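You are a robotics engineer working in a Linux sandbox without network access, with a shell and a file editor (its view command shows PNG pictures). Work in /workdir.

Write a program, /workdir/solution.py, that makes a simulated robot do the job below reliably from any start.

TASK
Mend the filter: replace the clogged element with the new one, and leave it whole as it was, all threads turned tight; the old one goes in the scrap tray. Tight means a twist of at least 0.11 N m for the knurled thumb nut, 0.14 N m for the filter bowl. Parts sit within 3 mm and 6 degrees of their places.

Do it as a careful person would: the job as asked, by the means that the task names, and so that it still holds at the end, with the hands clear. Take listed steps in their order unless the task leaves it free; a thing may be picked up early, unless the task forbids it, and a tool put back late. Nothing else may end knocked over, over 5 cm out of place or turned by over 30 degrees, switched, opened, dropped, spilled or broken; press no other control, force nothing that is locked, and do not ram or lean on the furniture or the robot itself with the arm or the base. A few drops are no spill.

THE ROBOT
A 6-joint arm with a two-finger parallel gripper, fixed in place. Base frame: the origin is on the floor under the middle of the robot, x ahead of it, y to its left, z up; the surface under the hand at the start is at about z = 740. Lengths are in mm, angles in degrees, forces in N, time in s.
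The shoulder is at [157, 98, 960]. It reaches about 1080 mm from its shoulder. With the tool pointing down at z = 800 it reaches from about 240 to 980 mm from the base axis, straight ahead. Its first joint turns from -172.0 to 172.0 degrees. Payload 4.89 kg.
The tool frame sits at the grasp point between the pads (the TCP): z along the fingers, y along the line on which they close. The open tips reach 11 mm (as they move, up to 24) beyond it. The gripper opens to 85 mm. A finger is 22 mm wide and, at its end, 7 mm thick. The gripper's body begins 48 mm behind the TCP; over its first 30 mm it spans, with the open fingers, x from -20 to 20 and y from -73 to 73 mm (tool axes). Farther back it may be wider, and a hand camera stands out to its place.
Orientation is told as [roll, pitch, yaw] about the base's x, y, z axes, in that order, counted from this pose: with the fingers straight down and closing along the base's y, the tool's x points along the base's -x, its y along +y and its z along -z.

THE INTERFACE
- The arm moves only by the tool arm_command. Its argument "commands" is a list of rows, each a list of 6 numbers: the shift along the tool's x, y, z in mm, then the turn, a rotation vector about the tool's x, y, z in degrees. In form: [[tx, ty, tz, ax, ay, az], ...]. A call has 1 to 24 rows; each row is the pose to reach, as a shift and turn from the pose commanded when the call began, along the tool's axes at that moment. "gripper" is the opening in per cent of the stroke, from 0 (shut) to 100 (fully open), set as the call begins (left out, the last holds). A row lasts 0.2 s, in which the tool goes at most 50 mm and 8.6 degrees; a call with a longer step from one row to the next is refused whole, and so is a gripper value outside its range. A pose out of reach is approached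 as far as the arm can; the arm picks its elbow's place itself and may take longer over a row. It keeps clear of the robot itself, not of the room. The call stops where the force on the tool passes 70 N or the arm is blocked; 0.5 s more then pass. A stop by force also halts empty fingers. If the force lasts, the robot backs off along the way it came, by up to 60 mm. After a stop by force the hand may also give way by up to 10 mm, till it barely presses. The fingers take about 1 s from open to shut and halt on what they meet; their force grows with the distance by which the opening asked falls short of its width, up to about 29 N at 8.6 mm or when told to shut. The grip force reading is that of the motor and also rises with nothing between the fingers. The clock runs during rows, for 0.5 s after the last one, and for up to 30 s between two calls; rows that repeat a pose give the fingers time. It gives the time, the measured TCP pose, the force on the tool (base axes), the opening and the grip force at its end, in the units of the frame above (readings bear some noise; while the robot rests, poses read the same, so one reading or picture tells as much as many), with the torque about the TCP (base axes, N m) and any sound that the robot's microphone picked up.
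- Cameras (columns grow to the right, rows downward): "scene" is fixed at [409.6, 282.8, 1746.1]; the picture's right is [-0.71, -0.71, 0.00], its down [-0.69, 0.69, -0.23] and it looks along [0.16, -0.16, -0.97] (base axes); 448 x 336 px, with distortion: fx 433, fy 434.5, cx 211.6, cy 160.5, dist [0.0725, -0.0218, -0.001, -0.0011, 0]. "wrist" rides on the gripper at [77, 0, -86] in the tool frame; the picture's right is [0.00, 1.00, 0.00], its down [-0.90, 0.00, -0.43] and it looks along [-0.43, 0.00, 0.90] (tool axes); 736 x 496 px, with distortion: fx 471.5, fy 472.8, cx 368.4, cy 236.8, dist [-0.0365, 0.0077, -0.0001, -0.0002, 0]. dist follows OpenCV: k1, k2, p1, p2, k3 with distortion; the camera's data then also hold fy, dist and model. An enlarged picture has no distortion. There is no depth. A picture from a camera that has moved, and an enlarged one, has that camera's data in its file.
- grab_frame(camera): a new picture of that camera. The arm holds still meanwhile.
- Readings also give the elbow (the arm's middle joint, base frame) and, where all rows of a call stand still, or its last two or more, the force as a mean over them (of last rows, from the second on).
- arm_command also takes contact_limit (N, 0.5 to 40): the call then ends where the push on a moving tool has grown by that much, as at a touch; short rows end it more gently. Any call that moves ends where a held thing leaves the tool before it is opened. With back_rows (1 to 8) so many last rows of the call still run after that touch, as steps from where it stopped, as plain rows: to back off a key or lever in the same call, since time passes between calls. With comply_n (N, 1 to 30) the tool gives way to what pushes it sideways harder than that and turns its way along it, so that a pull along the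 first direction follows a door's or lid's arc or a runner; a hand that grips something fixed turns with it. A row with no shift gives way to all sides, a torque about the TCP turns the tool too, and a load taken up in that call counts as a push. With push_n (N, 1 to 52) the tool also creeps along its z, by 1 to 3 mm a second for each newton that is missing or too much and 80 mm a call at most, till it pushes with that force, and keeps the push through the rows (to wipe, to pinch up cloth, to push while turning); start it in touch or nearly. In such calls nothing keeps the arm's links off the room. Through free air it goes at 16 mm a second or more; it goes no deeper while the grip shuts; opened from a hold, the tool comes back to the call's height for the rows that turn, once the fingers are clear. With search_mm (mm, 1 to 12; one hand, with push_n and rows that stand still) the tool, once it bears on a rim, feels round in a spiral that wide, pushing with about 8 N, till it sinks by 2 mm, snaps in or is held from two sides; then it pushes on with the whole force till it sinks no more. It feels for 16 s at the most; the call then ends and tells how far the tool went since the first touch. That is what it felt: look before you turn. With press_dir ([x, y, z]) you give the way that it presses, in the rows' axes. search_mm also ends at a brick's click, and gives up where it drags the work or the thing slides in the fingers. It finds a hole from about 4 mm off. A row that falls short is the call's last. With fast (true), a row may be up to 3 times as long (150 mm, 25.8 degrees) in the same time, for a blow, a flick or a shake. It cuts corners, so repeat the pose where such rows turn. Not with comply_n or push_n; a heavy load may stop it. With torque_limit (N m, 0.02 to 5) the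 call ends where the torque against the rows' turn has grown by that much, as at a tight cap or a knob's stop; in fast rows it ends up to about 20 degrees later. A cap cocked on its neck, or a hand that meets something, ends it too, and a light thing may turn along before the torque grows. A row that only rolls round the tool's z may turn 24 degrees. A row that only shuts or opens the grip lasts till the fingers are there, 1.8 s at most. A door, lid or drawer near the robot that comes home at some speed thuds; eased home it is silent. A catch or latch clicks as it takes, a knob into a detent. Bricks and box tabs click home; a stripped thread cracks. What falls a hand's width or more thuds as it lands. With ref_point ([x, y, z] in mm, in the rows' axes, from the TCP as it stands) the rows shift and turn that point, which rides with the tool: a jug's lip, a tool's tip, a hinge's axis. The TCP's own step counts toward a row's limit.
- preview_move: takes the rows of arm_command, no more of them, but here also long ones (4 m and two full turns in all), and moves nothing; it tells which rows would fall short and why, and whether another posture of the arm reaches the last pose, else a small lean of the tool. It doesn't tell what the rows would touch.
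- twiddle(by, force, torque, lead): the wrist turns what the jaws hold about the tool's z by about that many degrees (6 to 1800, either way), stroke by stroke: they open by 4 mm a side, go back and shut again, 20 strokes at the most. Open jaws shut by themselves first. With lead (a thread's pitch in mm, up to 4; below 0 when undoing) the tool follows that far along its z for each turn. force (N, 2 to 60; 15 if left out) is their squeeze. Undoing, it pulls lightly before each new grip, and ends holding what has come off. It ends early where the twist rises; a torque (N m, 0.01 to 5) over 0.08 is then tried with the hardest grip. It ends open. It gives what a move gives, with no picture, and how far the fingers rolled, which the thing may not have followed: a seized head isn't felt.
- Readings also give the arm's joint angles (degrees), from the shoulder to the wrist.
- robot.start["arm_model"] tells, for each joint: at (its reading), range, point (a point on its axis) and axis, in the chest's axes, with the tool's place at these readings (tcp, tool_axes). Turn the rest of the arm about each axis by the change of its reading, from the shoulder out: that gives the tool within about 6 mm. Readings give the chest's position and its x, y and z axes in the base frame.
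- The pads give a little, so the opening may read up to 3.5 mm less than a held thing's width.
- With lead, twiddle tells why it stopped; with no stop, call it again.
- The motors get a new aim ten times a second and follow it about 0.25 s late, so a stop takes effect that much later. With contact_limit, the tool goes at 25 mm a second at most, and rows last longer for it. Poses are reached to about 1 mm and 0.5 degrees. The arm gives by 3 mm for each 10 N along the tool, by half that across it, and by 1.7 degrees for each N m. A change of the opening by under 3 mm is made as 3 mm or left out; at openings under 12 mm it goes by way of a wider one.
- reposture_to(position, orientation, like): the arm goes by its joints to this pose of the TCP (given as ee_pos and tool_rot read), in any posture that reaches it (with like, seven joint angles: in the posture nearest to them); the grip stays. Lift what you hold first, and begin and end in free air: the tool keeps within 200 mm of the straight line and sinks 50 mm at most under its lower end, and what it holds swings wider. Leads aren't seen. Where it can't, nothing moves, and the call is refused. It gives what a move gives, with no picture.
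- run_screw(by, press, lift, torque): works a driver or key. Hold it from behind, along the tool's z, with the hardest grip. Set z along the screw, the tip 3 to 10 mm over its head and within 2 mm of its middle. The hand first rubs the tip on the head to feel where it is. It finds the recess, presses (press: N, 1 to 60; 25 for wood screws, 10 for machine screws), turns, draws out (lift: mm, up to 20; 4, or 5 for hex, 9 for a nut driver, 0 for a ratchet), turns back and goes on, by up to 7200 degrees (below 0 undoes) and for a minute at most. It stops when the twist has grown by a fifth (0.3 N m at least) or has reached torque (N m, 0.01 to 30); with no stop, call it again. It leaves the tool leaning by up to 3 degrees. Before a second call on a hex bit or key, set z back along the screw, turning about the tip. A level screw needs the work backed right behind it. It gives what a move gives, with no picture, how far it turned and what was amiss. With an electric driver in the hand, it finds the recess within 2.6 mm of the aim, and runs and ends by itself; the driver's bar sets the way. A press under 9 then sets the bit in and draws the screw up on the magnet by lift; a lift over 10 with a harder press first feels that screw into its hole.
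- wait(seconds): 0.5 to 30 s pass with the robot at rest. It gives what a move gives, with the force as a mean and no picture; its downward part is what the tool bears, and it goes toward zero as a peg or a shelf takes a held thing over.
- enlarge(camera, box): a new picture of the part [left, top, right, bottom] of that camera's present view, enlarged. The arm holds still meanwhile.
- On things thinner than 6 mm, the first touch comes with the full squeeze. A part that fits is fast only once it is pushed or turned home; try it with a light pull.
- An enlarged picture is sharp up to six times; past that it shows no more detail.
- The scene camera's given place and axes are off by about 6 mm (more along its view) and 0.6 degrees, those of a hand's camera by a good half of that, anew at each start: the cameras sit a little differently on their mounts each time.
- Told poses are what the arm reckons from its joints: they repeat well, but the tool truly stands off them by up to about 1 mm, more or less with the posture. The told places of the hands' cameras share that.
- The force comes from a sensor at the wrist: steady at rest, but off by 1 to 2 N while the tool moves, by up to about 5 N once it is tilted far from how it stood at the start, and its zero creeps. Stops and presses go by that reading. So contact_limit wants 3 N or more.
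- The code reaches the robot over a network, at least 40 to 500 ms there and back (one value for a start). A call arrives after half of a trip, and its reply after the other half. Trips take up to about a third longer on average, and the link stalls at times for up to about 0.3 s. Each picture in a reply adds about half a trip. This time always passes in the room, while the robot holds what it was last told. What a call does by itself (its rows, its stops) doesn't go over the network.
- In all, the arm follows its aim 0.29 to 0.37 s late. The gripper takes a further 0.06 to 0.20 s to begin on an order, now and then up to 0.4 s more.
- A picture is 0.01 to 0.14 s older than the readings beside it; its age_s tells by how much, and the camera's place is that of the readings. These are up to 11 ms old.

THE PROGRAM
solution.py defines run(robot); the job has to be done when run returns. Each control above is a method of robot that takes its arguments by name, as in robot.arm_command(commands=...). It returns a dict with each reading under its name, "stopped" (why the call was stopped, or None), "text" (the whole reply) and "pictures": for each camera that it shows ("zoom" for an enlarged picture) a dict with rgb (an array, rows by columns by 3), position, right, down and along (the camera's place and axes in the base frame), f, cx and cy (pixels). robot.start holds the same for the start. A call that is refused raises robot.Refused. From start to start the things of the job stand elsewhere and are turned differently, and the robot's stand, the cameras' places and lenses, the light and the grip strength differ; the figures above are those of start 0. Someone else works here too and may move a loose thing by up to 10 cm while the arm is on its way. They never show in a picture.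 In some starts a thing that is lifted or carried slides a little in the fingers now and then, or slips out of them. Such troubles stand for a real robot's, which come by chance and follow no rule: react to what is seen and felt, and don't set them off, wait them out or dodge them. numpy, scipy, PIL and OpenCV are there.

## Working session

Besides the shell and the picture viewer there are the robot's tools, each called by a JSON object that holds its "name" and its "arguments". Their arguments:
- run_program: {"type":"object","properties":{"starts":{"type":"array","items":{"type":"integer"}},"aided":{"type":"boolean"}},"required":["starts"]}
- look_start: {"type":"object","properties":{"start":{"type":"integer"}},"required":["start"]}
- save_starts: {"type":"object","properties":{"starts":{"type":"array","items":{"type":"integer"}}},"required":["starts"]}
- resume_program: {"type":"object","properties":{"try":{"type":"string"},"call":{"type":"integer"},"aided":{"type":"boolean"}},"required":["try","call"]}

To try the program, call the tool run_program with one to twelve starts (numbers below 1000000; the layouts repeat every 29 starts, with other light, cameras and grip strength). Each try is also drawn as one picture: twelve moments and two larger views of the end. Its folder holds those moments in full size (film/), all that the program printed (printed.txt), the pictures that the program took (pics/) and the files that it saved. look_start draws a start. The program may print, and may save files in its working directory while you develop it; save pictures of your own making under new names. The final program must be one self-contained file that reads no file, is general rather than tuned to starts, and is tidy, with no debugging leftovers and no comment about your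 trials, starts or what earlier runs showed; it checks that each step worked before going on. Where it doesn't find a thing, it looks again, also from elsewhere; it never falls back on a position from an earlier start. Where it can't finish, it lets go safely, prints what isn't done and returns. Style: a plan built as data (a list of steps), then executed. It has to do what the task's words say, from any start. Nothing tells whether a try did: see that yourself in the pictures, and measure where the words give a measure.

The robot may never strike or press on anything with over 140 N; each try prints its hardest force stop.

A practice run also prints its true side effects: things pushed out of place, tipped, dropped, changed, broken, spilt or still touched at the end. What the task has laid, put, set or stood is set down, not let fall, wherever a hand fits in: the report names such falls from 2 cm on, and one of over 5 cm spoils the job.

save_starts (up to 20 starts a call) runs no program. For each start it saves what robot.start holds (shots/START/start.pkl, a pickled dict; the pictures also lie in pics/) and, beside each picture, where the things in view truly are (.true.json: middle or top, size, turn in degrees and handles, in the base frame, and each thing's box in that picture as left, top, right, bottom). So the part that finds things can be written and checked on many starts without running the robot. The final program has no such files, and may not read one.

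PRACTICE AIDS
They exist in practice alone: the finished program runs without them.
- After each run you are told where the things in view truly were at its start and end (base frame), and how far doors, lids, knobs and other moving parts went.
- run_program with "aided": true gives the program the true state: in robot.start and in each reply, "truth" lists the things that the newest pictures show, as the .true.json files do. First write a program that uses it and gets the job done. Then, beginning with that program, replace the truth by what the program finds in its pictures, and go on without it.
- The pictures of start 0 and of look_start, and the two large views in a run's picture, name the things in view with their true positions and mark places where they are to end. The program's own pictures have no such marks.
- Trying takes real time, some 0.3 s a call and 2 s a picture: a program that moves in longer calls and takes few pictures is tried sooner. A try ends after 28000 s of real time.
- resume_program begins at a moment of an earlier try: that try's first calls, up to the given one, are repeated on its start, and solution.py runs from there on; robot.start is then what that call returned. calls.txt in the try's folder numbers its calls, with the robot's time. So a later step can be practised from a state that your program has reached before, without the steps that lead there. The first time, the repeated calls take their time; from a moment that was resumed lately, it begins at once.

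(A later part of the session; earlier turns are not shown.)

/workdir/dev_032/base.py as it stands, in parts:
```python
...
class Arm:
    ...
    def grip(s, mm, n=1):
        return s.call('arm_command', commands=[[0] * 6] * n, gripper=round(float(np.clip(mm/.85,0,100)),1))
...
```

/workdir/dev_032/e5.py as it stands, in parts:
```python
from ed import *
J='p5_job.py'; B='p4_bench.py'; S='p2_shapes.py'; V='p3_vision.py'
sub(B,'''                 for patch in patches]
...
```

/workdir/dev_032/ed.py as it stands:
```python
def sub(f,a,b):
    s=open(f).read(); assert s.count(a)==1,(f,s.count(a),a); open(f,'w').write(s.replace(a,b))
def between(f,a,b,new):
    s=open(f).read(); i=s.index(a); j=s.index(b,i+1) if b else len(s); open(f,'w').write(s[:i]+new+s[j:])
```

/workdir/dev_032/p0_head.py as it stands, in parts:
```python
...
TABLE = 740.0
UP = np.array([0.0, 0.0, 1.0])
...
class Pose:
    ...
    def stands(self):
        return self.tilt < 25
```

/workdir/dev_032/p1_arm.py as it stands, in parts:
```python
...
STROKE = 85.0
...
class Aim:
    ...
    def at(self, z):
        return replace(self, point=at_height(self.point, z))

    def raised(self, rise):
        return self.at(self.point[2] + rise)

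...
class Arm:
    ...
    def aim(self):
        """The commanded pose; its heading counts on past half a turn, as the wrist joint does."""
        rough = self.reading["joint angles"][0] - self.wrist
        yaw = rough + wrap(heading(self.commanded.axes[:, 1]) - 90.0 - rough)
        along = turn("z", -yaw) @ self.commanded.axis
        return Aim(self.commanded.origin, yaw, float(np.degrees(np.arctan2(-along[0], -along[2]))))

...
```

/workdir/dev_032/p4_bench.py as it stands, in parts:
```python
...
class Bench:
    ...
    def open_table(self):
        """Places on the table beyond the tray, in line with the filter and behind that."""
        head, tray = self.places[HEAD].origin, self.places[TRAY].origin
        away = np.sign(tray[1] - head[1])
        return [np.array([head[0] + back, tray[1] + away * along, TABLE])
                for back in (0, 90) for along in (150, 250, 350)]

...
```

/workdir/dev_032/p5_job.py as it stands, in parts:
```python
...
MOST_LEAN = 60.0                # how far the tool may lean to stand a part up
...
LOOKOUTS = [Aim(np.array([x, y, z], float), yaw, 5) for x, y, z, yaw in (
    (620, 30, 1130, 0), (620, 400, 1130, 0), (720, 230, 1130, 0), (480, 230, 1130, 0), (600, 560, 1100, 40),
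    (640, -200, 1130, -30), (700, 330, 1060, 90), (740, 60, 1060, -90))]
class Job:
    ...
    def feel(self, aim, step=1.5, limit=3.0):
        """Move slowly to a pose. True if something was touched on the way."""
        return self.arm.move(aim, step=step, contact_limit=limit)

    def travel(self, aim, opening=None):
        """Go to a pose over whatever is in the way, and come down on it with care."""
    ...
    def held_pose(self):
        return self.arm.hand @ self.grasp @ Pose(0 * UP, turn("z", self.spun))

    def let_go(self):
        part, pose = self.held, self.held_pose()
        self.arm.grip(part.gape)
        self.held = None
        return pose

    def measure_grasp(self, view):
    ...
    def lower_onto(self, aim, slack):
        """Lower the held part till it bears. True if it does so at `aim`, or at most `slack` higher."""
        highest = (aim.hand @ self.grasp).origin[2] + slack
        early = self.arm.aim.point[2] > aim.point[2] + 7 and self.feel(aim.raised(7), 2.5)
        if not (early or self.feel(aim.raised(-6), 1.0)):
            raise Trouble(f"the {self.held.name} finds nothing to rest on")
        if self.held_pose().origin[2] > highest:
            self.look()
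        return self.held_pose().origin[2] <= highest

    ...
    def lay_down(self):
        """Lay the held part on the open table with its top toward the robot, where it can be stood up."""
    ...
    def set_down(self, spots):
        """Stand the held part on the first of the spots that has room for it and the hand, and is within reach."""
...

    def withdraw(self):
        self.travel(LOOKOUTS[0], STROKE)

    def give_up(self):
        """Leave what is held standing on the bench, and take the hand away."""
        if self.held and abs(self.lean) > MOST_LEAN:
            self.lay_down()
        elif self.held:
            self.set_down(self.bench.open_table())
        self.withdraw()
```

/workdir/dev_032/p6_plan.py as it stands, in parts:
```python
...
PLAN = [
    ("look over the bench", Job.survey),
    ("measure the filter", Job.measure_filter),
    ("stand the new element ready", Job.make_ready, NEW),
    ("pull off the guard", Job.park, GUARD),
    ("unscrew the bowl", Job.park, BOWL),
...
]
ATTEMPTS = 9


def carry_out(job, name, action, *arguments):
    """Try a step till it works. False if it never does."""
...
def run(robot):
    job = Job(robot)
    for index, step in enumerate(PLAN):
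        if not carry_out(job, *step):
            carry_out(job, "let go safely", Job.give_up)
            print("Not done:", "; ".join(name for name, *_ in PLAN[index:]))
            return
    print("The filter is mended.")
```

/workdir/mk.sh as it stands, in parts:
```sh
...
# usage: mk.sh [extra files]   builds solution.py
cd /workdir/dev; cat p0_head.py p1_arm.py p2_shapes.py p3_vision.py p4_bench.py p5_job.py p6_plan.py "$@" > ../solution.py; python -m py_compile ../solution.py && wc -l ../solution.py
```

```bash
cd /workdir/dev; cat p2_shapes.py p4_bench.py
```

```text
# ---------------------------------------------------------------- the things

def circle(radius, z, centre=(0.0, 0.0)):
    angle = np.linspace(0, 2 * np.pi, int(20 + 1.6 * radius), endpoint=False)
    cos, sin = np.cos(angle), np.sin(angle)
    return (np.stack([centre[0] + radius * cos, centre[1] + radius * sin, 0 * angle + z], 1),
            np.stack([-sin, cos, 0 * angle], 1))


def line(a, b, spacing):
    a, b = np.array(a, float), np.array(b, float)
    count = max(3, int(np.linalg.norm(b - a) / spacing))
    return a + np.outer((np.arange(count) + 0.5) / count, b - a), np.tile(unit(b - a), (count, 1))


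@dataclass
class Tube:
    """A cylinder on the z axis; each end may have a round hole, the upper rim a bevel."""
    radius: float
    low: float
    high: float
    holes: tuple = (0.0, 0.0)
    bevel: float = 0.0
    clear: bool = False

    def edges(self, eye):
        shoulder = self.high - self.bevel
        curves = [circle(self.radius, self.low), circle(self.radius, shoulder)]
        if self.bevel:
            curves.append(circle(self.radius - self.bevel, self.high))
        away = np.hypot(eye[0], eye[1])
        for hole, z, side in zip(self.holes, (self.low, self.high), (-1, 1)):
            if hole and side * (eye[2] - z) > 0.15 * away:
                curves.append(circle(hole, z))
        if away > 1.2 * self.radius:
            for side in (-1, 1):
                angle = np.arctan2(eye[1], eye[0]) + side * np.arccos(self.radius / away)
                x, y = self.radius * np.cos(angle), self.radius * np.sin(angle)
                curves.append(line((x, y, self.low), (x, y, shoulder), 3.0))
        return curves

    def distance(self, points):
        """Roughly how far points lie outside; below zero inside."""
        beside, above = np.hypot(points[..., 0], points[..., 1]) - self.radius, points[..., 2] - self.high
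        return np.maximum.reduce([beside, above, self.low - points[..., 2], (beside + above + self.bevel) / 2])


@dataclass
class Block:
    """A box about the z axis, with rounded corners and round marks (x, y, radius) on top; or just its walls."""
    length: float
    width: float
    low: float
    high: float
    corner: float = 3.0
    marks: tuple = ()
    wall: float = np.inf
    clear: bool = False

    def edges(self, eye):
        x, y, c = self.length / 2, self.width / 2, self.corner
        curves = [circle(radius, self.high, centre) for *centre, radius in self.marks]
        for z, side in itertools.product((self.low, self.high), (-1, 1)):
            curves += [line((c - x, side * y, z), (x - c, side * y, z), 3.0),
                       line((side * x, c - y, z), (side * x, y - c, z), 3.0)]
        return curves

    def beside(self, points):
        return (np.abs(points[..., :2]) - [self.length / 2, self.width / 2]).max(-1)

    def distance(self, points):
        beside, z = self.beside(points), points[..., 2]
        return np.maximum.reduce([beside, -beside - self.wall, self.low - z, z - self.high])


SIGHT_STEPS = np.array([1.0, 2.5, 5, 9, 14, 20, 28, 38, 50, 64, 80, 100, 125])


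def visible_edges(shape, eye, screens=()):
    """Points and tangents of a shape's edges that can be seen from `eye`, all in its own frame."""
    curves = [curve for solid in shape for curve in solid.edges(eye)]
    points, tangents = (np.vstack(column) for column in zip(*curves))
    sight = points[:, None] + SIGHT_STEPS[:, None] * unit(eye - points)[:, None]
    seen = np.ones(len(points), bool)
    for solid in (*shape, *screens):
        if not solid.clear:
            seen &= solid.distance(sight).min(1) > -0.1
    return points[seen], tangents[seen]


@dataclass(eq=False)
class Thing:
    """Something to be found. It is spotted by a patch of `colour`, `size` across, at `mark`.

    A colour is red and blue against green, and lightness, all as logarithms of their ratio
    to the table's; `tolerance` is how much each may differ.
    """
    name: str
    shape: tuple
    colour: tuple
    tolerance: tuple
    mark: tuple = (0, 0, 0)
    size: float = 0.0

    def attitudes(self):
        """The ways in which it may rest, each with the height of its origin."""
        return [(turn("z", yaw), 0.0) for yaw in range(-180, 180, 6)]


@dataclass(eq=False)
class Part(Thing):
    """A round part of the filter, with its origin in the middle of its foot."""
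    seat: float = 0.0           # height of its foot over the table when it is fitted
    hold: float = 0.0           # height of the TCP over its foot when it is held
    pocket: tuple = ()          # its place on the board
    two_ended: bool = True      # either end may be the foot
    lead: float = 0.0           # its thread's pitch
    catch: float = 0.0          # how far above the seat its thread or snap begins to bear
    tight: float = 0.0          # the least twist that counts as tight, N m

    @property
    def radius(self):
        return max(solid.radius for solid in self.shape)

    @property
    def height(self):
        return max(solid.high for solid in self.shape)

    @property
    def wall(self):
        """The height up to which it has its full width."""
        return max(solid.high - solid.bevel for solid in self.shape if solid.radius == self.radius)

    @property
    def body(self):
        """Points on its rims, and across its ends."""
        return np.vstack([rims(self.shape) * [scale, scale, 1] for scale in (0, 0.5, 1)])

    @property
    def middle(self):
        return self.height / 2 * UP

    @property
    def gape(self):
        """The opening with which the fingers go round it."""
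        return 2 * self.radius + 14

    def ends(self, pose):
        """A pose, and the one in which the other end is the foot."""
        return [pose, pose @ Pose(self.height * UP, turn("y", 180))]

    def attitudes(self):
        headings = range(-90, 90 if self.two_ended else 270, 15)
        return [(np.eye(3), 0.0)] + [(turn("yz", [90, yaw]), self.radius) for yaw in headings]


POCKETS = {"guard": (-70, 40, 29.5), "bowl": (0, 40, 26), "baffle": (-70, -40, 19.5), "nut": (-5, -40, 12.5),
           "front": (65, -40, 15.5), "rear": (65, 40, 15.5)}
POCKET_DEPTH = 2.0
BLUE = dict(colour=(-0.72, 0.57, -0.7), tolerance=(0.25, 0.16, 0.5))
ROD = Tube(3, 46, 112)
PORTS = Block(106, 18, 19, 37)
ELEMENT = dict(shape=(Tube(14, 0, 37.8, (8.8, 8.8)),), mark=(0, 0, 19), size=28, seat=56, hold=38)

TABLE_TOP = Thing("table", (), (0, 0, 0), (0.05, 0.05, 0.2))
PAPER = Thing("leaflet", (), (0.038, -0.044, 0.14), (0.03, 0.028, 0.3))
SCREWS = tuple((x, y, 5.2) for x in (-54.3, 54.3) for y in (-39.3, 39.3))
HEAD = Thing("filter head", (Block(127.5, 97.4, 11, 12, 3, SCREWS), Block(60.5, 60.5, 12, 46, 4)),
             mark=(48, 0, 28), size=9, **BLUE)
BOARD = Thing("service board", (Block(220, 160, 0, 14, 9, tuple(POCKETS.values())),),
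              (-0.43, 0.12, -0.48), (0.08, 0.05, 0.3), (0, 0, 14), 170)
TRAY = Thing("scrap tray", (Block(110, 110, 0, 25, 7),), (0.55, -0.48, -0.25), (0.12, 0.18, 0.35), (0, 0, 12), 110)
GUARD = Part("bowl guard", (Tube(28, 0, 84.2, (25, 6.8), 3),), (-0.045, 0.065, -0.62), (0.04, 0.04, 0.3),
             (0, 0, 42), 84,
             seat=46, hold=64, pocket=POCKETS["guard"], two_ended=False, catch=1.5)
BOWL = Part("filter bowl", (Tube(4.4, 78.8, 92.7, bevel=0.9), Tube(24.8, 0, 7.4, clear=True),
                            Tube(24.8, 7.4, 62.6, clear=True), Tube(23.2, 76.7, 76.8, clear=True)),
            (-0.1, 0.08, -2.0), (0.25, 0.25, 0.5), (0, 0, 85), 10,
            seat=46, hold=66, pocket=POCKETS["nut"], two_ended=False, lead=1.5, catch=3.9, tight=0.14)
NUT = Part("thumb nut", (Tube(10.7, 1.2, 13, (3.8, 3.8)),), (0.2, -0.5, -0.7), (0.09, 0.15, 0.7), (0, 0, 8), 22,
           seat=105, hold=27, pocket=POCKETS["rear"], lead=1.0, catch=6.2, tight=0.11)
BAFFLE = Part("baffle", (Tube(17.9, 1.4, 11, (3.4, 3.4)),), mark=(0, 0, 8), size=36,
              seat=94, hold=26, pocket=POCKETS["baffle"], **BLUE)
OLD = Part("clogged element", colour=(0.23, -0.26, -1.15), tolerance=(0.1, 0.1, 0.55), **ELEMENT)
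NEW = Part("new element", colour=(0.038, -0.062, 0.0), tolerance=(0.036, 0.034, 0.48),
           pocket=POCKETS["front"], **ELEMENT)
BOWL_RING = circle(24.2, 3.7)                       # the black ring round the clear bowl's mouth
LEAFLET_WIDTH = 420.0
LEAFLET_SIDE = ((0, 0), (195, 0), (96, 266))        # the corners of its stand: how far back, how high
FLOORS = {BOARD: 14.0, TRAY: 4.0, HEAD: 12.0}
TRAY_WALLS = replace(TRAY.shape[0], wall=4.0)


def rims(shape):
    return np.vstack([points for solid in shape for points, _ in solid.edges(np.zeros(3))])


def stacked(parts):
    """The solids of parts that are fitted, in the head's frame."""
    return tuple(replace(solid, low=solid.low + part.seat, high=solid.high + part.seat)
                 for part in parts for solid in part.shape)


# ---------------------------------------------------------------- the bench

STILL = 0.3         # the least score at which a thing counts as being where it was
SEEN = 0.42         # the least score at which it counts as found elsewhere
SURE = 0.6          # the score above which nothing better is sought
LEVEL = (6, 6, 0, 0, 0, 6)


def best(options):
    """Of options that begin with their score, the one with the highest."""
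    return max(options, key=lambda option: option[0], default=(0.0, None))


def spread_for(thing, pose):
    """How freely a thing that rests like this may be fitted."""
    if not isinstance(thing, Part):
        return LEVEL
    return (6, 6, 0.3, 0.3, 0.3, 0) if pose.stands else (0.5, 6, 6, 12, 1, 0)


def refit(part, pose, views):
    """Measure a loose part in several pictures at once; if it lies, they also tell which end is which."""
    if pose.stands:
        return fit(part.shape, pose, views, (3, 3, 1, 1, 1, 0))
    fits = [fit(part.shape, end, views, (2, 3, 3, 8, 5, 0)) for end in part.ends(pose)[:2 - part.two_ended]]
    return max(fits, key=lambda end: sum(view.match(part.shape, end) for view in views))


def straight_front(points):
    """The straight edge from which a field of points extends away from the robot, as a pose whose x leads in."""
    edges = []
    for axes in (turn("z", yaw) for yaw in range(-40, 41)):
        depth = points @ axes[:, 0]
        counts, bounds = np.histogram(depth, np.arange(depth.min() - 14, depth.max() + 16, 2))
        contrast = np.convolve(counts, [1] * 7 + [-2] * 7, "valid")
        edges.append((contrast.max(), Pose(axes @ [bounds[contrast.argmax() + 7], 0, TABLE], axes)))
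    return best(edges)[1]


def leaflet_faces(paper):
    """The planes that bound the leaflet's stand, from the points of the table that its paper hides."""
    front = straight_front(paper)
    depth, sides, _ = front.local(paper).T
    sides = sides[np.abs(depth - 7) < 7]
    unseen = max(LEAFLET_WIDTH - np.ptp(sides), 0)
    corners = [(back - 5, side, up) for back, up in LEAFLET_SIDE
               for side in (sides.min() - unseen, sides.max() + unseen)]
    return ConvexHull(front(corners)).equations


def sight_line(point, eye):
    return point + np.outer(np.linspace(0, 1, 40), eye - point)


class Bench:
    """Where the things are, as far as the pictures have shown."""

    def __init__(self):
        self.places = {}
        self.fitted = [OLD, BAFFLE, NUT, BOWL, GUARD]
        self.mirages = []       # places where a lost part seemed to be, but was not
        self.table_colour = None
        self.edge = Pose(TABLE * UP)
        self.leaflet = np.array([[0.0, 0.0, 0.0, np.inf]])

    def areas(self, thing, views):
        """The points of the table's plane at which the pictures show large areas of a thing's colour."""
        points = []
        for view in views:
            plan, spacing = view.plan(TABLE)
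            alike = cv2.blur(view.likeness(thing, view.pixels(plan), self.table_colour), (3, 3)) > 0.5
            _, labels, stats, _ = cv2.connectedComponentsWithStats(alike.astype(np.uint8))
            points.append(plan[alike & (stats[labels, cv2.CC_STAT_AREA] * spacing ** 2 > 3500)])
        return np.vstack(points)

    def take_in(self, views):
        """Learn the table's colour round the board and the tray, its front edge, and where the white leaflet stands."""
        bare = np.vstack([self.places[thing](circle(0.5 * thing.size + 60, 0)[0]) for thing in (BOARD, TRAY)])
        self.table_colour = np.median(np.vstack([view.sample(view.rgb, view.pixels(bare))[view.shows(bare)]
                                                 for view in views]), 0)
        self.edge = straight_front(self.areas(TABLE_TOP, views))
        paper = self.areas(PAPER, views)
        if len(paper):
            self.leaflet = leaflet_faces(paper)

    def off_leaflet(self, points):
        return (points @ self.leaflet[:, :3].T + self.leaflet[:, 3]).max(-1)

    def seat_of(self, part):
        return self.places[HEAD] @ Pose(part.seat * UP)

    def ground(self, points, margin=0.0):
        """The height of the table under each point, or of what lies flat on it within the margin."""
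        heights = np.full(len(points), TABLE)
        for thing in FLOORS.keys() & self.places.keys():
            heights[thing.shape[0].beside(self.places[thing].local(points)) < margin] = TABLE + FLOORS[thing]
        return heights

    def resting(self, point, part):
        """Where a part's foot would be if it stood over this point."""
        spot = self.places[BOARD].local(point)
        sunk = any(flat_distance(spot, pocket) < pocket[2] - part.radius + 1.0 for pocket in POCKETS.values())
        return at_height(point, self.ground(point[None])[0] - POCKET_DEPTH * sunk)

    def score(self, thing, pose, view):
        """From 0 to 1: how well edges and colour agree with the thing being there.

        Its colour should stand out from what is round it, or at least be its own colour in some shade.
        """
        if thing is HEAD:
            return view.match(thing.shape, pose, stacked(self.fitted))
        edges = view.match(thing.shape, pose)
        if thing is BOWL and not pose.stands:
            points, tangents = BOWL_RING
            return float(np.sqrt(edges * view.dark_line(pose(points), tangents @ pose.axes.T)))
        rim = cv2.convexHull(view.pixels(pose(rims(thing.shape[:1]))).astype(np.float32))[:, 0]
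        middle = (rim.min(0) + rim.max(0)) / 2
        inside, outside, shaded = (
            view.likeness(thing, middle + scale * (rim - middle), self.table_colour, slack).mean()
            for scale, slack in ((0.8, 1), (1.5, 1), (0.8, 3)))
        return edges * float(max(min((inside - outside) / 0.25, 1), 0.8 * min(shaded / 0.35, 1)))

    def settle(self, thing, guesses, view, reach):
        """The best fit within reach of some guessed poses, and its score."""
        screens = stacked(self.fitted) if thing is HEAD else ()
        found = [(0.0, guesses[0])]
        for standing in (True, False):
            alike = [pose for pose in guesses if pose.stands == standing]
            if alike:
                box = (reach, reach, 0) if standing else (0, reach, reach)
                for start in view.scan(thing.shape, alike, box, reach / 5, screens):
                    pose = fit(thing.shape, start, [view], spread_for(thing, start), screens=screens)
                    found.append((self.score(thing, pose, view), pose))
        return best(found)

    def askew(self, part, pose, view):
        """The best fit of a tall part that is about at a pose but leans on something, and its score."""
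        middle = pose(part.middle)
        guesses = [Pose(view.along_sight(middle, middle[2] + rise) - axes @ part.middle, axes)
                   for axes in turn("yz", grid((38, 54, 70), range(0, 360, 15))) for rise in (5, 25)]
        fits = [fit(part.shape, start, [view], (10, 10, 10, 12, 12, 0), (10, 8, 6, 4, 3, 2, 2))
                for start in view.scan(part.shape, guesses, (20, 20, 20), 5)]
        return best((0.9 * self.score(part, pose, view), pose) for pose in fits)

    def guesses_at(self, thing, patch, view):
        """The poses in which the thing would show its mark at this patch."""
        floors = {TABLE}
        if isinstance(thing, Part):
            floors = set(self.ground(patch + grid((-15, 0, 15), (-15, 0, 15), (0,))))
            for other in self.loose_parts():
                top = self.places[other](other.height * UP)
                if other.radius > thing.radius and flat_distance(view.along_sight(patch, top[2]), top) < other.radius:
                    floors.add(top[2])
        return [Pose(view.along_sight(patch, floor + rest + (axes @ thing.mark)[2]) - axes @ thing.mark, axes)
                for floor in floors for axes, rest in thing.attitudes()]

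    def likelihood(self, thing, pose):
        """A part is less likely where it would stick in something else, or where it has been sought in vain."""
        if not isinstance(thing, Part):
            return 1.0
        middle = pose(thing.middle)
        in_vain = any(flat_distance(middle, mirage) < 25 for mirage in self.mirages)
        return (0.6 if in_vain else 1.0) * (0.6 if self.room(middle[None], thing) < 0 else 1.0)

    def search(self, thing, view):
        """Look for a thing all over a picture: the score and pose of what is most like it."""
        patches = [patch for patch in view.patches(thing, self.table_colour, self.edge)
                   if self.off_leaflet(sight_line(patch, view.camera.origin)).min() > 0
                   and spare_reach(Aim(patch).hand) > -150][:2 if thing.size > 100 else 7]
        found = [self.settle(thing, self.guesses_at(thing, patch, view), view, np.clip(0.3 * thing.size, 10, 36))
                 for patch in patches]
        found += [self.settle(thing, [pose], view, 5.0) for score, pose in found if STILL / 2 < score < SURE]
        if thing in (GUARD, BOWL) and best(found)[0] < SURE:
            score, pose = best((score, pose) for score, pose in found
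                               if flat_distance(pose(thing.middle), self.places[HEAD].origin) < 120)
            if score > STILL:
                found.append(self.askew(thing, pose, view))
        return best((score * self.likelihood(thing, pose), pose) for score, pose in found if score > 0)

    def sight(self, thing, view, least=STILL):
        """Update a thing's place from a picture: where it was last, else anywhere. True if it shows."""
        score, pose = self.settle(thing, [self.places[thing]], view, 5.0) if thing in self.places else (0.0, None)
        if score < SURE:
            other_score, other_pose = self.search(thing, view)
            if other_score > max(score + 0.08, SEEN):
                score, pose = other_score, other_pose
        if score >= least:
            self.places[thing] = pose
        return score >= least

    def loose_parts(self):
        return [thing for thing in self.places if isinstance(thing, Part)]

    def room(self, points, ignored):
        """How near points come to anything. Fingers work close to the ground, so height over it counts more."""
        gaps = [6.0 + 4.0 * (points[:, 2] - self.ground(points, 2.0)), self.off_leaflet(points)]
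        upright = {HEAD: (HEAD.shape[1], ROD, PORTS, *stacked(self.fitted)), TRAY: (TRAY_WALLS,), BOARD: ()}
        for thing, pose in self.places.items():
            if thing is not ignored:
                gaps += [solid.distance(pose.local(points)) for solid in upright.get(thing, thing.shape)]
        return float(np.min(gaps))

    def open_table(self):
        """Places on the table beyond the tray, in line with the filter and behind that."""
        head, tray = self.places[HEAD].origin, self.places[TRAY].origin
        away = np.sign(tray[1] - head[1])
        return [np.array([head[0] + back, tray[1] + away * along, TABLE])
                for back in (0, 90) for along in (150, 250, 350)]

    def spots(self, part):
        """Where a part might be stood: first the board's pockets on whose rims it would not perch, its own foremost."""
        pockets = sorted(POCKETS.values(), key=lambda pocket: (pocket != part.pocket, pocket[2]))
        pockets = [pocket for pocket in pockets if abs(pocket[2] - part.radius - 0.25) > 1.0]
        return [self.resting(self.places[BOARD](at_height(pocket, 0)), part) for pocket in pockets] + self.open_table()
```

```bash
cd /workdir/dev; cat > e1.py <<'EOF'
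from ed import sub, between
sub('p5_job.py', 'if not (early or self.feel(aim.raised(-6), 1.0)):', 'if not (early or self.feel(aim.raised(-10 - slack), 1.0)):')
sub('p5_job.py', '''        part, pose = self.held, self.held_pose()
        self.arm.grip(part.gape)
        self.held = None
        return pose
''', '''        """Open the fingers. Gives the pose in which the part is left."""
        part, pose = self.held, self.held_pose()
        self.arm.grip(part.gape)
        self.held = None
        return Pose(pose.origin + max(TABLE - pose(part.body)[:, 2].min(), 0) * UP, pose.axes)
''')
s = open('p5_job.py').read()
i = s.index('    def withdraw(self):')
s = s[:i] + '''    def withdraw(self):
        self.travel(LOOKOUTS[0], STROKE)

    def put_aside(self):
        """Leave what is held on the open table."""
        if self.held and abs(self.lean) > MOST_LEAN:
            self.lay_down()
        elif self.held:
            self.set_down(self.bench.open_table())

    def release(self):
        """Lower what is still held till it bears on something, and let it go there."""
        if self.held:
            self.feel(self.arm.aim.at(TABLE), 2.5)
            self.let_go()
'''
open('p5_job.py', 'w').write(s)
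sub('p6_plan.py', ''']
ATTEMPTS = 9
''', ''']
WAY_OUT = [
    ("put aside what is held", Job.put_aside),
    ("let go", Job.release),
    ("take the hand away", Job.withdraw),
]
ATTEMPTS = 9
''')
sub('p6_plan.py', '''            carry_out(job, "let go safely", Job.give_up)
''', '''            for last_step in WAY_OUT:
                carry_out(job, *last_step)
''')
sub('p4_bench.py', '''"""Learn the table's colour round the board and the tray, its front edge, and where the white leaflet stands."""''',
 '''"""Learn the table's colour round the board and the tray, its front edge, and where the leaflet stands."""''')
EOF
python e1.py; cat spy.py | head -120; cat mkres.py; cat x1.py; ls ../runs/032_start158 | grep -i "snap_\|state_" | tr '\n' ' '
```

```text
# ---- development wrapper: logs calls, keeps pictures with truth
import pickle as _pk, time as _time, traceback as _tb, sys as _sys, copy as _copy
class Spy:
    SKIP=('clock','ee_pos','tool_rot','contact_force','torque','gripper_width','grip_force','joint angles','elbow','chest position','chest axes',"joints allow a turn about the tool's z of",'mean force')
    def __init__(s, robot):
        s.r = robot; s.start = robot.start; s.Refused = robot.Refused; s.last = robot.start; s.n = 0; s.tag = ''; s.job = None; s.depth = 0; s.inhand = None
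        s.f = open('log.txt', 'w'); s.T = {}; s.note(robot.start)
        if 'wrist' not in s.start['pictures']:
            s.start = dict(s.start); s.start['pictures'] = robot.grab_frame(camera='wrist')['pictures']; s.n += 1
    def say(s, *a): print(' ' * s.depth, *a, file=s.f, flush=True)
    def note(s, r):
        for t in r.get('truth') or []:
            if 'centre' not in t or 'yaw' not in t or 'mailer' in t['name']: continue
            o = s.T.get(t['name'])
            if o is None or np.abs(np.subtract(o['centre'], t['centre'])).max() > 0.5 or o['tilt'] != t['tilt']:
                s.say('      TRUE', t['name'], *[int(v) for v in t['centre']], 'yaw', int(t['yaw']), 'tilt', t['tilt'])
            s.T[t['name']] = t
            j = s.job
            if j is not None and j.held is not None and {'thumb nut': 'knurled thumb nut', 'baffle': 'baffle disc'}.get(j.held.name, j.held.name) == t["name"] and 'ee_pos' in r:
                h = Pose(np.array(r['ee_pos']), turn('xyz', r['tool_rot']) @ TOOL_DOWN); o = h.local(t['centre'])
                if s.inhand is None or s.inhand[0] is not j.held or np.abs(o - s.inhand[1]).max() > 2.2:
                    s.say('      SLID' if s.inhand and s.inhand[0] is j.held else '      HOLD', t['name'], np.round(o, 1), 'tilt', t['tilt']); s.inhand = (j.held, o)
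            elif j is not None and j.held is None: s.inhand = None
    def state(s):
        j = s.job
        if j is None: return None
        P = lambda p: None if p is None else (p.origin, p.axes)
        return dict(mount=j.mount.copy(), held=j.held and j.held.name, grasp=P(j.grasp), spun=j.spun, places={t.name: P(p) for t, p in j.bench.places.items()},
                    fitted=[p.name for p in j.bench.fitted], white=j.bench.table_colour, leaflet=j.bench.leaflet, hfc=P(j.hand_from_camera), width=j.arm.held_width)
    def __getattr__(s, name):
        def call(**k):
            r = getattr(s.r, name)(**k); s.n += 1
            if 'ee_pos' in r:
                s.last = r
                s.say(s.n, f"t{r['clock']:.0f}", *r['ee_pos'], 'r', *r['tool_rot'], 'F', *np.round(r.get('mean force', r['contact_force']), 1), 'T', r['torque'][2], 'w', r['gripper_width'],
                      *[l.split('; the commanded')[0].replace('the force on the tool changed by as much as was asked', 'touch') for l in r['text'].split('\n') if l.split(':')[0] not in s.SKIP])
            for cam, pic in r['pictures'].items():
                pic = dict(pic); pic['png'] = cv2.imencode('.png', pic.pop('rgb'))[1]
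                tag = s.tag + '_' + _sys._getframe(3).f_code.co_name if s.job else s.tag
                s.note(r)
                _pk.dump(dict(pic=pic, tag=tag, p=s.last['ee_pos'], rot=s.last['tool_rot'], w=s.last['gripper_width'], truth=r.get('truth'), T=dict(s.T), state=s.state()), open(f'snap_{s.n:03d}_{tag}.pkl', 'wb'))
                s.say(s.n, 'PIC', tag)
            s.note(r)
            return r
        return call
def _fmt(x):
    if isinstance(x, Thing): return x.name
    if isinstance(x, Pose): return f"[{x.origin[0]:.1f} {x.origin[1]:.1f} {x.origin[2]:.1f} tilt {x.tilt:.0f} yaw {heading(x.axes[:, 0] if x.tilt < 45 else x.axis):.0f}]"
    if isinstance(x, Aim): return f"<{x.point[0]:.1f} {x.point[1]:.1f} {x.point[2]:.1f} y{x.yaw:.0f} p{x.pitch:.1f}>"
    if isinstance(x, tuple): return '(' + ' '.join(map(_fmt, x)) + ')'
    if isinstance(x, (float, np.floating)): return f'{x:.2f}'
    if isinstance(x, View) or callable(x) or isinstance(x, list): return '.'
    return str(x)
def restore(job, st):
    things = {t.name: t for t in (HEAD, BOARD, TRAY, GUARD, BOWL, NUT, BAFFLE, OLD, NEW)}
    A = lambda p: Pose(np.array(p[0]), np.array(p[1]))
    job.mount = np.array(st['mount']); job.held = things.get(st['held']); job.grasp = st['grasp'] and A(st['grasp']); job.spun = st['spun']
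    job.bench.places = {things[n]: A(p) for n, p in st['places'].items()}; job.bench.fitted = [things[n] for n in st['fitted']]
    job.bench.table_colour = np.array(st['white']); job.bench.leaflet = np.array(st['leaflet']); job.arm.held_width = st['width']; job.hand_from_camera = A(st['hfc'])
def watch(robot):
    s = Spy(robot)
    def wrap_(cls, name, before=True, after=None):
        f = getattr(cls, name)
        def g(self, *a, **k):
            if before: s.say('>', name, *map(_fmt, a))
            s.depth += 1
            try: r = f(self, *a, **k)
            except Exception as e:
                s.say('!', name, repr(e)); raise
            finally: s.depth -= 1
            if after: s.say('<', name, *[_fmt(x) for x in after(self, a, r)])
            return r
        setattr(cls, name, g)
    for n in ('find', 'pick_up', 'set_down', 'unscrew', 'take_off', 'screw_on', 'tighten', 'push_home', 'recover', 'lay_down', 'drag', 'carry'): wrap_(Job, n)
    wrap_(Job, 'look', False)
    for n in ('offer', 'shows_fitted'): wrap_(Job, n, True, lambda j, a, r: [r])
    wrap_(Job, 'best_grasp', False, lambda j, a, r: [r[0], j.merit(r[0], a[0])])
    wrap_(Job, 'measure_grasp', False, lambda j, a, r: [j.held, *j.grasp.origin, 'lean', j.lean, 'match', a[0].match(j.held.shape, a[0].hand @ j.grasp)])
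    wrap_(Bench, 'sight', False, lambda b, a, r: [a[0], r, b.places.get(a[0]), b.score(a[0], b.places[a[0]], a[1]) if a[0] in b.places else None])
    wrap_(Bench, 'search', False, lambda b, a, r: [a[0], r])
    init = Job.__init__
    def init2(self, r): init(self, r); s.job = self
    Job.__init__ = init2
    co = carry_out
    def co2(job, name, action, *a):
        s.tag = (action.__name__ + '-' + (a[0].name.split()[-1 if a[0] not in (OLD, NEW) else 0] if a else '')); s.say('=====', name, 'at call', s.n, 'cpu', round(_time.process_time()), 'mount', np.round(job.mount * [1, 1, 1, 57.3, 57.3, 57.3], 2))
        _pk.dump(s.state(), open(f'state_{s.n:03d}.pkl', 'wb'))
        try: return co(job, name, action, *a)
        except Exception:
            s.say(_tb.format_exc()); raise
    globals()['carry_out'] = co2
    return s
_run = run
def run(robot):
    _run(watch(robot))
import sys,pickle,subprocess,numpy as np
run,call,body=sys.argv[1],int(sys.argv[2]),sys.argv[3]
def plain(x):
    if isinstance(x,dict): return {k:plain(v) for k,v in x.items()}
    if isinstance(x,(list,tuple)): return [plain(v) for v in x]
    if isinstance(x,(np.ndarray,np.generic)): return x.tolist()
    return x
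import glob
f=glob.glob(f'../runs/{run}/state_{call:03d}.pkl')
st=pickle.load(open(f[0],'rb')) if f else pickle.load(open(glob.glob(f'../runs/{run}/snap_{call:03d}*')[0],'rb'))['state']
b=open(body).read() if body.endswith('.py') else f'def rest(job,s):\n    for step in PLAN[{body}]:\n        if not carry_out(job,*step): break\n'
open('res.py','w').write(f'\nSTATE={plain(st)!r}\n{b}\ndef run(robot):\n    s=watch(robot); s.n+={call}; job=Job(s); restore(job,STATE); rest(job,s)\n')
subprocess.run(['/workdir/mk.sh','spy.py','res.py'])
def rest(job,s):
    job.recover(Trouble('x'), BOWL)
    for step in PLAN[11:]:
        if not carry_out(job,*step): break
snap_002_survey-_survey.pkl snap_004_survey-_survey.pkl snap_006_measure_filter-_line_up.pkl snap_008_measure_filter-_measure_filter.pkl snap_011_measure_filter-_measure_filter.pkl snap_013_measure_filter-_measure_filter.pkl snap_015_make_ready-new_line_up.pkl snap_017_make_ready-new_line_up.pkl snap_020_make_ready-new_approach.pkl snap_027_make_ready-new_leave.pkl snap_034_make_ready-new_line_up.pkl snap_036_park-guard_line_up.pkl snap_038_park-guard_line_up.pkl snap_046_park-guard_leave.pkl snap_053_park-guard_line_up.pkl snap_055_park-bowl_line_up.pkl snap_057_park-bowl_line_up.pkl snap_082_park-bowl_leave.pkl snap_089_park-bowl_line_up.pkl snap_091_park-nut_line_up.pkl snap_093_park-nut_line_up.pkl snap_139_park-nut_find.pkl snap_141_park-nut_line_up.pkl snap_143_park-nut_line_up.pkl snap_145_park-nut_line_up.pkl snap_148_park-nut_approach.pkl snap_154_park-nut_find.pkl snap_156_park-nut_line_up.pkl snap_158_park-nut_line_up.pkl snap_160_park-nut_line_up.pkl snap_163_park-nut_approach.pkl snap_170_park-nut_leave.pkl snap_177_park-nut_line_up.pkl snap_179_park-baffle_line_up.pkl snap_181_park-baffle_line_up.pkl snap_188_park-baffle_leave.pkl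 snap_195_park-baffle_line_up.pkl snap_197_scrap-clogged_line_up.pkl snap_199_scrap-clogged_line_up.pkl snap_206_scrap-clogged_leave.pkl snap_213_scrap-clogged_line_up.pkl snap_215_scrap-clogged_line_up.pkl snap_217_put_on-new_line_up.pkl snap_219_put_on-new_approach.pkl snap_227_put_on-new_line_up.pkl snap_231_put_on-new_lower_onto.pkl snap_236_put_on-new_line_up.pkl snap_238_put_on-baffle_line_up.pkl snap_241_put_on-baffle_approach.pkl snap_249_put_on-baffle_line_up.pkl snap_252_put_on-baffle_lower_onto.pkl snap_254_put_on-baffle_lower_onto.pkl snap_260_put_on-baffle_line_up.pkl snap_262_put_on-nut_line_up.pkl snap_264_put_on-nut_approach.pkl snap_272_put_on-nut_line_up.pkl snap_307_put_on-nut_line_up.pkl snap_309_put_on-bowl_line_up.pkl snap_311_put_on-bowl_approach.pkl snap_319_put_on-bowl_find.pkl snap_321_put_on-bowl_line_up.pkl snap_323_put_on-bowl_line_up.pkl snap_326_put_on-bowl_approach.pkl snap_335_put_on-bowl_leave.pkl snap_341_put_on-bowl_leave.pkl snap_347_put_on-bowl_leave.pkl snap_353_put_on-bowl_leave.pkl snap_359_put_on-bowl_leave.pkl snap_365_put_on-bowl_leave.pkl snap_371_put_on-bowl_leave.pkl snap_377_put_on-bowl_leave.pkl snap_382_give_up-_leave.pkl snap_388_give_up-_leave.pkl snap_394_give_up-_leave.pkl snap_400_give_up-_leave.pkl snap_406_give_up-_leave.pkl snap_412_give_up-_leave.pkl snap_418_give_up-_leave.pkl snap_424_give_up-_leave.pkl snap_430_give_up-_leave.pkl state_000.pkl state_004.pkl state_013.pkl state_034.pkl state_053.pkl state_089.pkl state_177.pkl state_195.pkl state_215.pkl state_236.pkl state_260.pkl state_307.pkl state_380.pkl 
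```

```bash
cd /workdir/dev; cat p3_vision.py; cat ../mk.sh
```

```text
# ---------------------------------------------------------------- seeing

MOUNT_SPREAD = np.array([3.0, 3.0, 3.0, 0.006, 0.006, 0.006])


def camera_pose(picture):
    return Pose(np.array(picture["position"], float),
                np.array([picture["right"], picture["down"], picture["along"]], float).T)


class View:
    """A picture with its camera; `mount` corrects how the camera sits (3 shifts, 3 turns)."""

    def __init__(self, picture, mount, hand, opening):
        self.told = camera_pose(picture)
        self.hand = hand
        self.set_mount(mount)
        self.focus = np.array([picture["f"], picture.get("fy", picture["f"])])
        self.centre = np.array([picture["cx"], picture["cy"]])
        self.lens = np.array(picture.get("dist", np.zeros(5)), float)
        self.rgb = cv2.GaussianBlur(picture["rgb"].astype(np.float32), (0, 0), 0.9)
        self.tone = np.sqrt(self.rgb + 8.0)
        dx, dy = (cv2.Sobel(self.tone, cv2.CV_32F, *order, scale=0.125) for order in ((1, 0), (0, 1)))
        self.tensor = np.dstack([(dx * dx).sum(2), (dx * dy).sum(2), (dy * dy).sum(2)])
        self.noise = max(float(np.median(self.tensor[..., 0] + self.tensor[..., 2])), 1e-3)
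        self.free = np.ones(self.rgb.shape[:2], np.uint8)
        for box in finger_boxes(opening):
            self.hide(hand(grid(*box)))

    def set_mount(self, mount):
        self.camera = Pose(self.told(mount[:3]), self.told.axes @ spin(mount[3:]))

    def hide(self, corners):
        hull = cv2.convexHull(self.pixels(corners).round().astype(np.int32))
        cv2.fillConvexPoly(self.free, hull, 0)
        cv2.polylines(self.free, [hull], True, 0, 9)

    def pixels(self, points):
        local = self.camera.local(points)
        flat = np.clip(local[..., :2] / np.maximum(local[..., 2:], 1.0), -1.5, 1.5)
        x, y = flat[..., 0], flat[..., 1]
        k1, k2, p1, p2, k3 = self.lens
        r = x * x + y * y
        scale = 1 + r * (k1 + r * (k2 + r * k3))
        bent = np.stack([x * scale + 2 * p1 * x * y + p2 * (r + 2 * x * x),
                         y * scale + p1 * (r + 2 * y * y) + 2 * p2 * x * y], -1)
        return bent * self.focus + self.centre

    def along_sight(self, point, z):
        """Where the line of sight through a point meets the height z."""
        ray = point - self.camera.origin
        return self.camera.origin + ray * (z - self.camera.origin[2]) / ray[2]

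    def scale_at(self, point):
        """Pixels per mm."""
        return self.focus[0] / max(self.camera.local(point)[2], 1.0)

    @staticmethod
    def sample(image, pixels):
        places = pixels.astype(np.float32).reshape(-1, pixels.shape[-2], 2)
        found = cv2.remap(image, places, None, cv2.INTER_LINEAR, borderMode=cv2.BORDER_CONSTANT)
        return found.reshape(pixels.shape[:-1] + image.shape[2:])

    def shows(self, points):
        pixels = self.pixels(points)
        inside = ((pixels > 3) & (pixels < np.array(self.free.shape[::-1]) - 4)).all(-1)
        return inside & (self.sample(self.free, pixels) > 0)

    def outline(self, shape, pose, screens=()):
        """Visible edge points, their pixels and normals there, and the share that is in the picture."""
        points, tangents = visible_edges(shape, pose.local(self.camera.origin), screens)
        points, tangents = pose(points), tangents @ pose.axes.T
        shown = self.shows(points)
        return points[shown], *self.curve(points[shown], tangents[shown]), float(shown.mean())

    def curve(self, points, tangents):
        """The pixels of points on a curve, and its normals there."""
        pixels = self.pixels(points)
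        return pixels, unit(self.pixels(points + 0.1 * tangents) - pixels)[:, ::-1] * [1, -1]

    def dark_line(self, points, tangents):
        """From 0 to 1: how much of a curve is darker than what lies on both sides of it."""
        pixels, normals = self.curve(points, tangents)
        across = self.scale_at(points.mean(0)) * np.array([-7, -1.5, 0, 1.5, 7])[:, None, None] * normals
        light = np.log(self.sample(self.rgb, pixels + across).mean(-1) + 6)
        darker = light[[0, -1]].min(0) - light[1:-1].min(0)
        shown = self.shows(points)
        return float((darker / 0.25).clip(0, 1) @ shown / max(shown.sum(), len(shown) / 2))

    def edge_support(self, pixels, normals, tensor):
        """From 0 to 1: how clearly an edge runs through each pixel across its normal."""
        xx, xy, yy = np.moveaxis(self.sample(tensor, pixels), -1, 0)
        nx, ny = normals.T
        across = nx * nx * xx + 2 * nx * ny * xy + ny * ny * yy
        return (across / (xx + yy + 4 * self.noise)).clip(0, 1) ** 2

    def nearest_edges(self, pixels, normals, reach):
        """Offset along each normal to the likeliest edge within reach, and its weight."""
        steps = np.arange(-reach - 1.0, reach + 1.01, 0.5)
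        tones = self.sample(self.tone, pixels[:, None] + steps[:, None] * normals[:, None])
        energy = ((tones[:, 2:] - tones[:, :-2]) ** 2).sum(2)
        steps = steps[1:-1]
        peaks = (energy[:, 1:-1] >= energy[:, :-2]) & (energy[:, 1:-1] > energy[:, 2:])
        merit = peaks * energy[:, 1:-1] ** 0.25 * np.exp(-0.7 * (steps[1:-1] / reach) ** 2)
        best = merit.argmax(1) + 1
        before, peak, after = (np.sqrt(energy[np.arange(len(best)), best + k]) for k in (-1, 0, 1))
        nudge = 0.25 * (before - after) / np.minimum(before - 2 * peak + after, -1e-9)
        weight = peaks.any(1) * peak ** 2 / (peak ** 2 + 8 * self.noise)
        return steps[best] + nudge.clip(-0.5, 0.5), weight

    def match(self, shape, pose, screens=()):
        """From 0 to 1: how well the shape's edges show in the picture."""
        _, pixels, normals, share = self.outline(shape, pose, screens)
        if share < 0.25:
            return 0.0
        return float(self.edge_support(pixels, normals, self.tensor).mean()) * min(1.0, share / 0.5)

    def likeness(self, thing, pixels, table_colour, slack=1):
        """From 0 to 1: how much these pixels have the thing's colour; `slack` allows more for the lighting."""
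        ratio = np.log((self.sample(self.rgb, pixels) + 6) / (table_colour + 6))
        colour = np.stack([ratio[..., 0] - ratio[..., 1], ratio[..., 2] - ratio[..., 1], ratio.mean(-1)], -1)
        unlike = (((colour - thing.colour) / thing.tolerance) ** 2 / [slack, slack, slack ** 2]).sum(-1)
        return np.exp(-unlike / 2).astype(np.float32) * self.sample(self.free, pixels)

    def plan(self, z, cells=200):
        """A level grid of points over what the picture shows, and its spacing."""
        middle = self.along_sight(self.camera([0, 0, 1]), z)
        spacing = 0.9 * np.linalg.norm(middle - self.camera.origin) / cells
        steps = spacing * np.arange(-cells, cells + 1)
        return middle + np.stack(np.broadcast_arrays(steps[:, None], steps, 0.0), -1), spacing

    def patches(self, thing, table_colour, edge):
        """Places behind the table's edge that have the colour of the thing's mark, the most distinct first."""
        plan, spacing = self.plan(TABLE + 20, 200 if thing.size < 50 else 70)
        likeness = self.likeness(thing, self.pixels(plan), table_colour) * (edge.local(plan)[..., 0] > 0)
        blur = thing.size / spacing / 3
        peaks = cv2.GaussianBlur(likeness, (0, 0), blur) - cv2.GaussianBlur(likeness, (0, 0), 3 * blur)
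        tops = (peaks >= cv2.dilate(peaks, np.ones((2 * int(2 * blur) + 1,) * 2))) & (peaks > 0.03)
        return plan[tops][np.argsort(-peaks[tops])]

    def scan(self, shape, poses, reach, step, screens=()):
        """Shift each pose over a grid (`reach` along its own axes); the three that suit the edges best."""
        shifts = grid(*(steps_within(most, step) for most in reach))
        blur = 0.3 * step * self.scale_at(poses[0].origin)
        tensor = cv2.GaussianBlur(self.tensor * self.free[..., None], (0, 0), blur)
        found = []
        for pose in poses:
            points, _, normals, share = self.outline(shape, pose, screens)
            if share > 0.2:
                some = slice(None, None, len(points) // 130 + 1)
                pixels = self.pixels(points[some] + (shifts @ pose.axes.T)[:, None])
                scores = self.edge_support(pixels, normals[some], tensor).mean(1)
                found.append((scores.max(), Pose(pose(shifts[scores.argmax()]), pose.axes)))
        return [pose for _, pose in sorted(found, key=lambda item: -item[0])[:3]]


def fit(shape, start, views, spread, reaches=(6, 4, 2.5, 2), screens=(), mount=None):
    """Move a shape till its edges lie on those of the pictures.

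    `spread` tells how far it may be from `start`: mm along and degrees about its own axes.
    If `mount` is given, the camera's mounting is fitted too, in place.
    """
    spread = np.r_[spread[:3], np.radians(spread[3:]), MOUNT_SPREAD * (mount is not None)]
    stiffness = np.diag(1 / np.maximum(spread, 1e-6) ** 2)
    pose, own = start, start.axes
    for reach in reaches:
        rows, gaps, weights = [], [], []
        for view in views:
            points, pixels, normals, _ = view.outline(shape, pose, screens)
            if len(points) < 8:
                continue
            gap, weight = view.nearest_edges(pixels, normals, reach)
            pull = np.stack([((view.pixels(points + 0.1 * axis) - pixels) * normals).sum(1) * 10
                             for axis in np.eye(3)], 1)
            camera = view.camera
            rows.append(np.hstack([pull @ own, np.cross(points - pose.origin, pull) @ own, -pull @ camera.axes,
                                   -np.cross(points - camera.origin, pull) @ camera.axes]))
            gaps.append(gap)
            weights.append(weight)
        if not rows:
            break
        rows, gaps, weights = np.vstack(rows), np.concatenate(gaps), np.concatenate(weights)
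        moved = np.r_[start.local(pose.origin), Rotation.from_matrix(own.T @ pose.axes).as_rotvec(),
                      np.zeros(6) if mount is None else mount]
        change = np.zeros(12)
        for tolerance in (reach, reach / 2, reach / 3, reach / 4):
            trusted = rows.T * (0.5 * weights / (1 + ((gaps - rows @ change) / tolerance) ** 2) ** 2)
            change = np.linalg.solve(trusted @ rows + stiffness, trusted @ gaps - stiffness @ moved)
        pose = Pose(pose.origin + own @ change[:3], spin(own @ change[3:6]) @ pose.axes)
        if mount is not None:
            mount += change[6:]
            for view in views:
                view.set_mount(mount)
    return pose
#!/bin/bash
# usage: mk.sh [extra files]   builds solution.py
cd /workdir/dev; cat p0_head.py p1_arm.py p2_shapes.py p3_vision.py p4_bench.py p5_job.py p6_plan.py "$@" > ../solution.py; python -m py_compile ../solution.py && wc -l ../solution.py
```

```bash
cd /workdir/dev; diff -r ../dev_032 . --exclude='*.pyc' --exclude=__pycache__ | head -120; cat > x1.py <<'EOF'
def rest(job,s):
    for step in PLAN[11:]:
        if not carry_out(job,*step): break
EOF
python mkres.py 032_start158 335 x1.py; sed -n 330,338p ../runs/032_start158/calls.txt | cut -c1-160
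```

```text
diff -r '--exclude=*.pyc' '--exclude=__pycache__' ../dev_032/e1.py ./e1.py
1,43c1,16
< from ed import *
< J='p5_job.py'; B='p4_bench.py'
< # 1: swept fingers, width check
< sub(J,'''        room = self.bench.room(aim.hand(hand_points(part.gape if opening is None else opening)), part)
< ''','''        openings = (part.gape, 2 * part.radius) if opening is None else (opening,)
<         room = self.bench.room(aim.hand(np.vstack([hand_points(width) for width in openings])), part)
< ''')
< sub(J,'''        if abs(self.arm.opening - 2 * part.radius) > 3.5:
<             self.arm.grip(part.gape)
<             raise Trouble(f"the fingers did not''','''        if not -3.5 < self.arm.opening - 2 * part.radius < 2.0:
<             self.arm.grip(part.gape)
<             raise Trouble(f"the fingers did not''')
< # 2, 6: drag
< sub(J,'''        self.travel(aim.raised(20), 0)
<         if not self.feel(aim.raised(-8)):
<             raise Trouble(f"the {part.name} is no longer where it was")
<         self.go(replace(self.arm.aim, point=self.arm.aim.point + 24 * way), step=3, push_n=4.0)
<         self.go(self.arm.aim.raised(15), step=5)
<         self.balked = []
< ''','''        if self.merit(aim, part, 0) < -3:
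<             self.bench.mirages.append(pose(part.middle))
<             raise Trouble(f"the {part.name} cannot be got at")
<         self.travel(aim.at(self.cruise()), 0)
<         if self.feel(aim.raised(10), 5.0) or not self.feel(aim.raised(-8)):
<             self.bench.mirages.append(pose(part.middle))
<             raise Trouble(f"the {part.name} is not where it seemed to be")
<         self.go(replace(self.arm.aim, point=self.arm.aim.point + 24 * way), step=3, push_n=4.0)
<         self.go(self.arm.aim.raised(15), step=5)
<         self.balked = []
<         self.find(part, pose)
< ''')
< # 3: mirages
< sub(B,'''        self.table_colour = None
< ''','''        self.mirages = []       # places where a lost part seemed to be, but was not
<         self.table_colour = None
< ''')
< between(B,'    def search(self, thing, view):','    def sight(','''    def likelihood(self, thing, pose):
<         """A part is less likely where it would stick in something else, or where it has been sought in vain."""
<         if not isinstance(thing, Part):
<             return 1.0
<         middle = pose(thing.middle)
<         doubts = sum(flat_distance(middle, mirage) < 25 for mirage in self.mirages)
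<         return 0.6 ** (doubts + (self.room(middle[None], thing) < 0))
---
> from ed import sub, between
> sub('p5_job.py', 'if not (early or self.feel(aim.raised(-6), 1.0)):', 'if not (early or self.feel(aim.raised(-10 - slack), 1.0)):')
> sub('p5_job.py', '''        part, pose = self.held, self.held_pose()
>         self.arm.grip(part.gape)
>         self.held = None
>         return pose
> ''', '''        """Open the fingers. Gives the pose in which the part is left."""
>         part, pose = self.held, self.held_pose()
>         self.arm.grip(part.gape)
>         self.held = None
>         return Pose(pose.origin + max(TABLE - pose(part.body)[:, 2].min(), 0) * UP, pose.axes)
> ''')
> s = open('p5_job.py').read()
> i = s.index('    def withdraw(self):')
> s = s[:i] + '''    def withdraw(self):
>         self.travel(LOOKOUTS[0], STROKE)
45,53c18,23
<     def search(self, thing, view):
<         """Look for a thing all over a picture: the score and pose of what is most like it."""
<         patches = [patch for patch in view.patches(thing, self.table_colour)
<                    if self.off_leaflet(sight_line(patch, view.camera.origin)).min() > 0
<                    and spare_reach(Aim(patch).hand) > -150][:2 if thing.size > 100 else 7]
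<         found = [self.settle(thing, self.guesses_at(thing, patch, view), view, max(10.0, 0.22 * thing.size))
<                  for patch in patches]
<         return max(((score * self.likelihood(thing, pose), pose) for score, pose in found),
<                    key=lambda item: item[0], default=(0.0, None))
---
>     def put_aside(self):
>         """Leave what is held on the open table."""
>         if self.held and abs(self.lean) > MOST_LEAN:
>             self.lay_down()
>         elif self.held:
>             self.set_down(self.bench.open_table())
54a25,44
>     def release(self):
>         """Lower what is still held till it bears on something, and let it go there."""
>         if self.held:
>             self.feel(self.arm.aim.at(TABLE), 2.5)
>             self.let_go()
> '''
> open('p5_job.py', 'w').write(s)
> sub('p6_plan.py', ''']
> ATTEMPTS = 9
> ''', ''']
> WAY_OUT = [
>     ("put aside what is held", Job.put_aside),
>     ("let go", Job.release),
>     ("take the hand away", Job.withdraw),
> ]
> ATTEMPTS = 9
> ''')
> sub('p6_plan.py', '''            carry_out(job, "let go safely", Job.give_up)
> ''', '''            for last_step in WAY_OUT:
>                 carry_out(job, *last_step)
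56,90c46,47
< sub(J,'''            if not self.bench.sight(thing, view):
<                 self.find(thing, self.bench.places[thing])
< ''','''            if not self.bench.sight(thing, view):
<                 if isinstance(thing, Part):
<                     self.bench.mirages.append(self.bench.places[thing](thing.middle))
<                 self.find(thing, self.bench.places[thing])
< ''')
< sub(J,'''        self.close_on(part, pose, replace(aim, point=self.arm.hand.origin))
<         self.balked = []
< ''','''        self.close_on(part, pose, replace(aim, point=self.arm.hand.origin))
<         self.balked, self.bench.mirages = [], []
< ''')
< # 4: re-grasp within reach
< sub(J,'''            options.append((min(max(merits), apart), landmark, foot, YAWS[np.argmax(merits)]))
< ''','''            near = spare_reach(Aim(foot + part.hold * UP).hand) + 4
<             options.append((min(max(merits), apart, near), landmark, foot, YAWS[np.argmax(merits)]))
< ''')
< # 5: tops of standing parts
< sub(B,'''            floors = set(self.ground(patch + grid((-15, 0, 15), (-15, 0, 15), (0,))))
1701 ../solution.py
330 706.1 s arm_command
331 711.9 s arm_command
332 717.5 s arm_command
333 718.9 s arm_command
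334 723.4 s arm_command
335 723.6 s grab_frame
336 724.9 s arm_command
337 726.5 s arm_command
338 730.1 s arm_command
```

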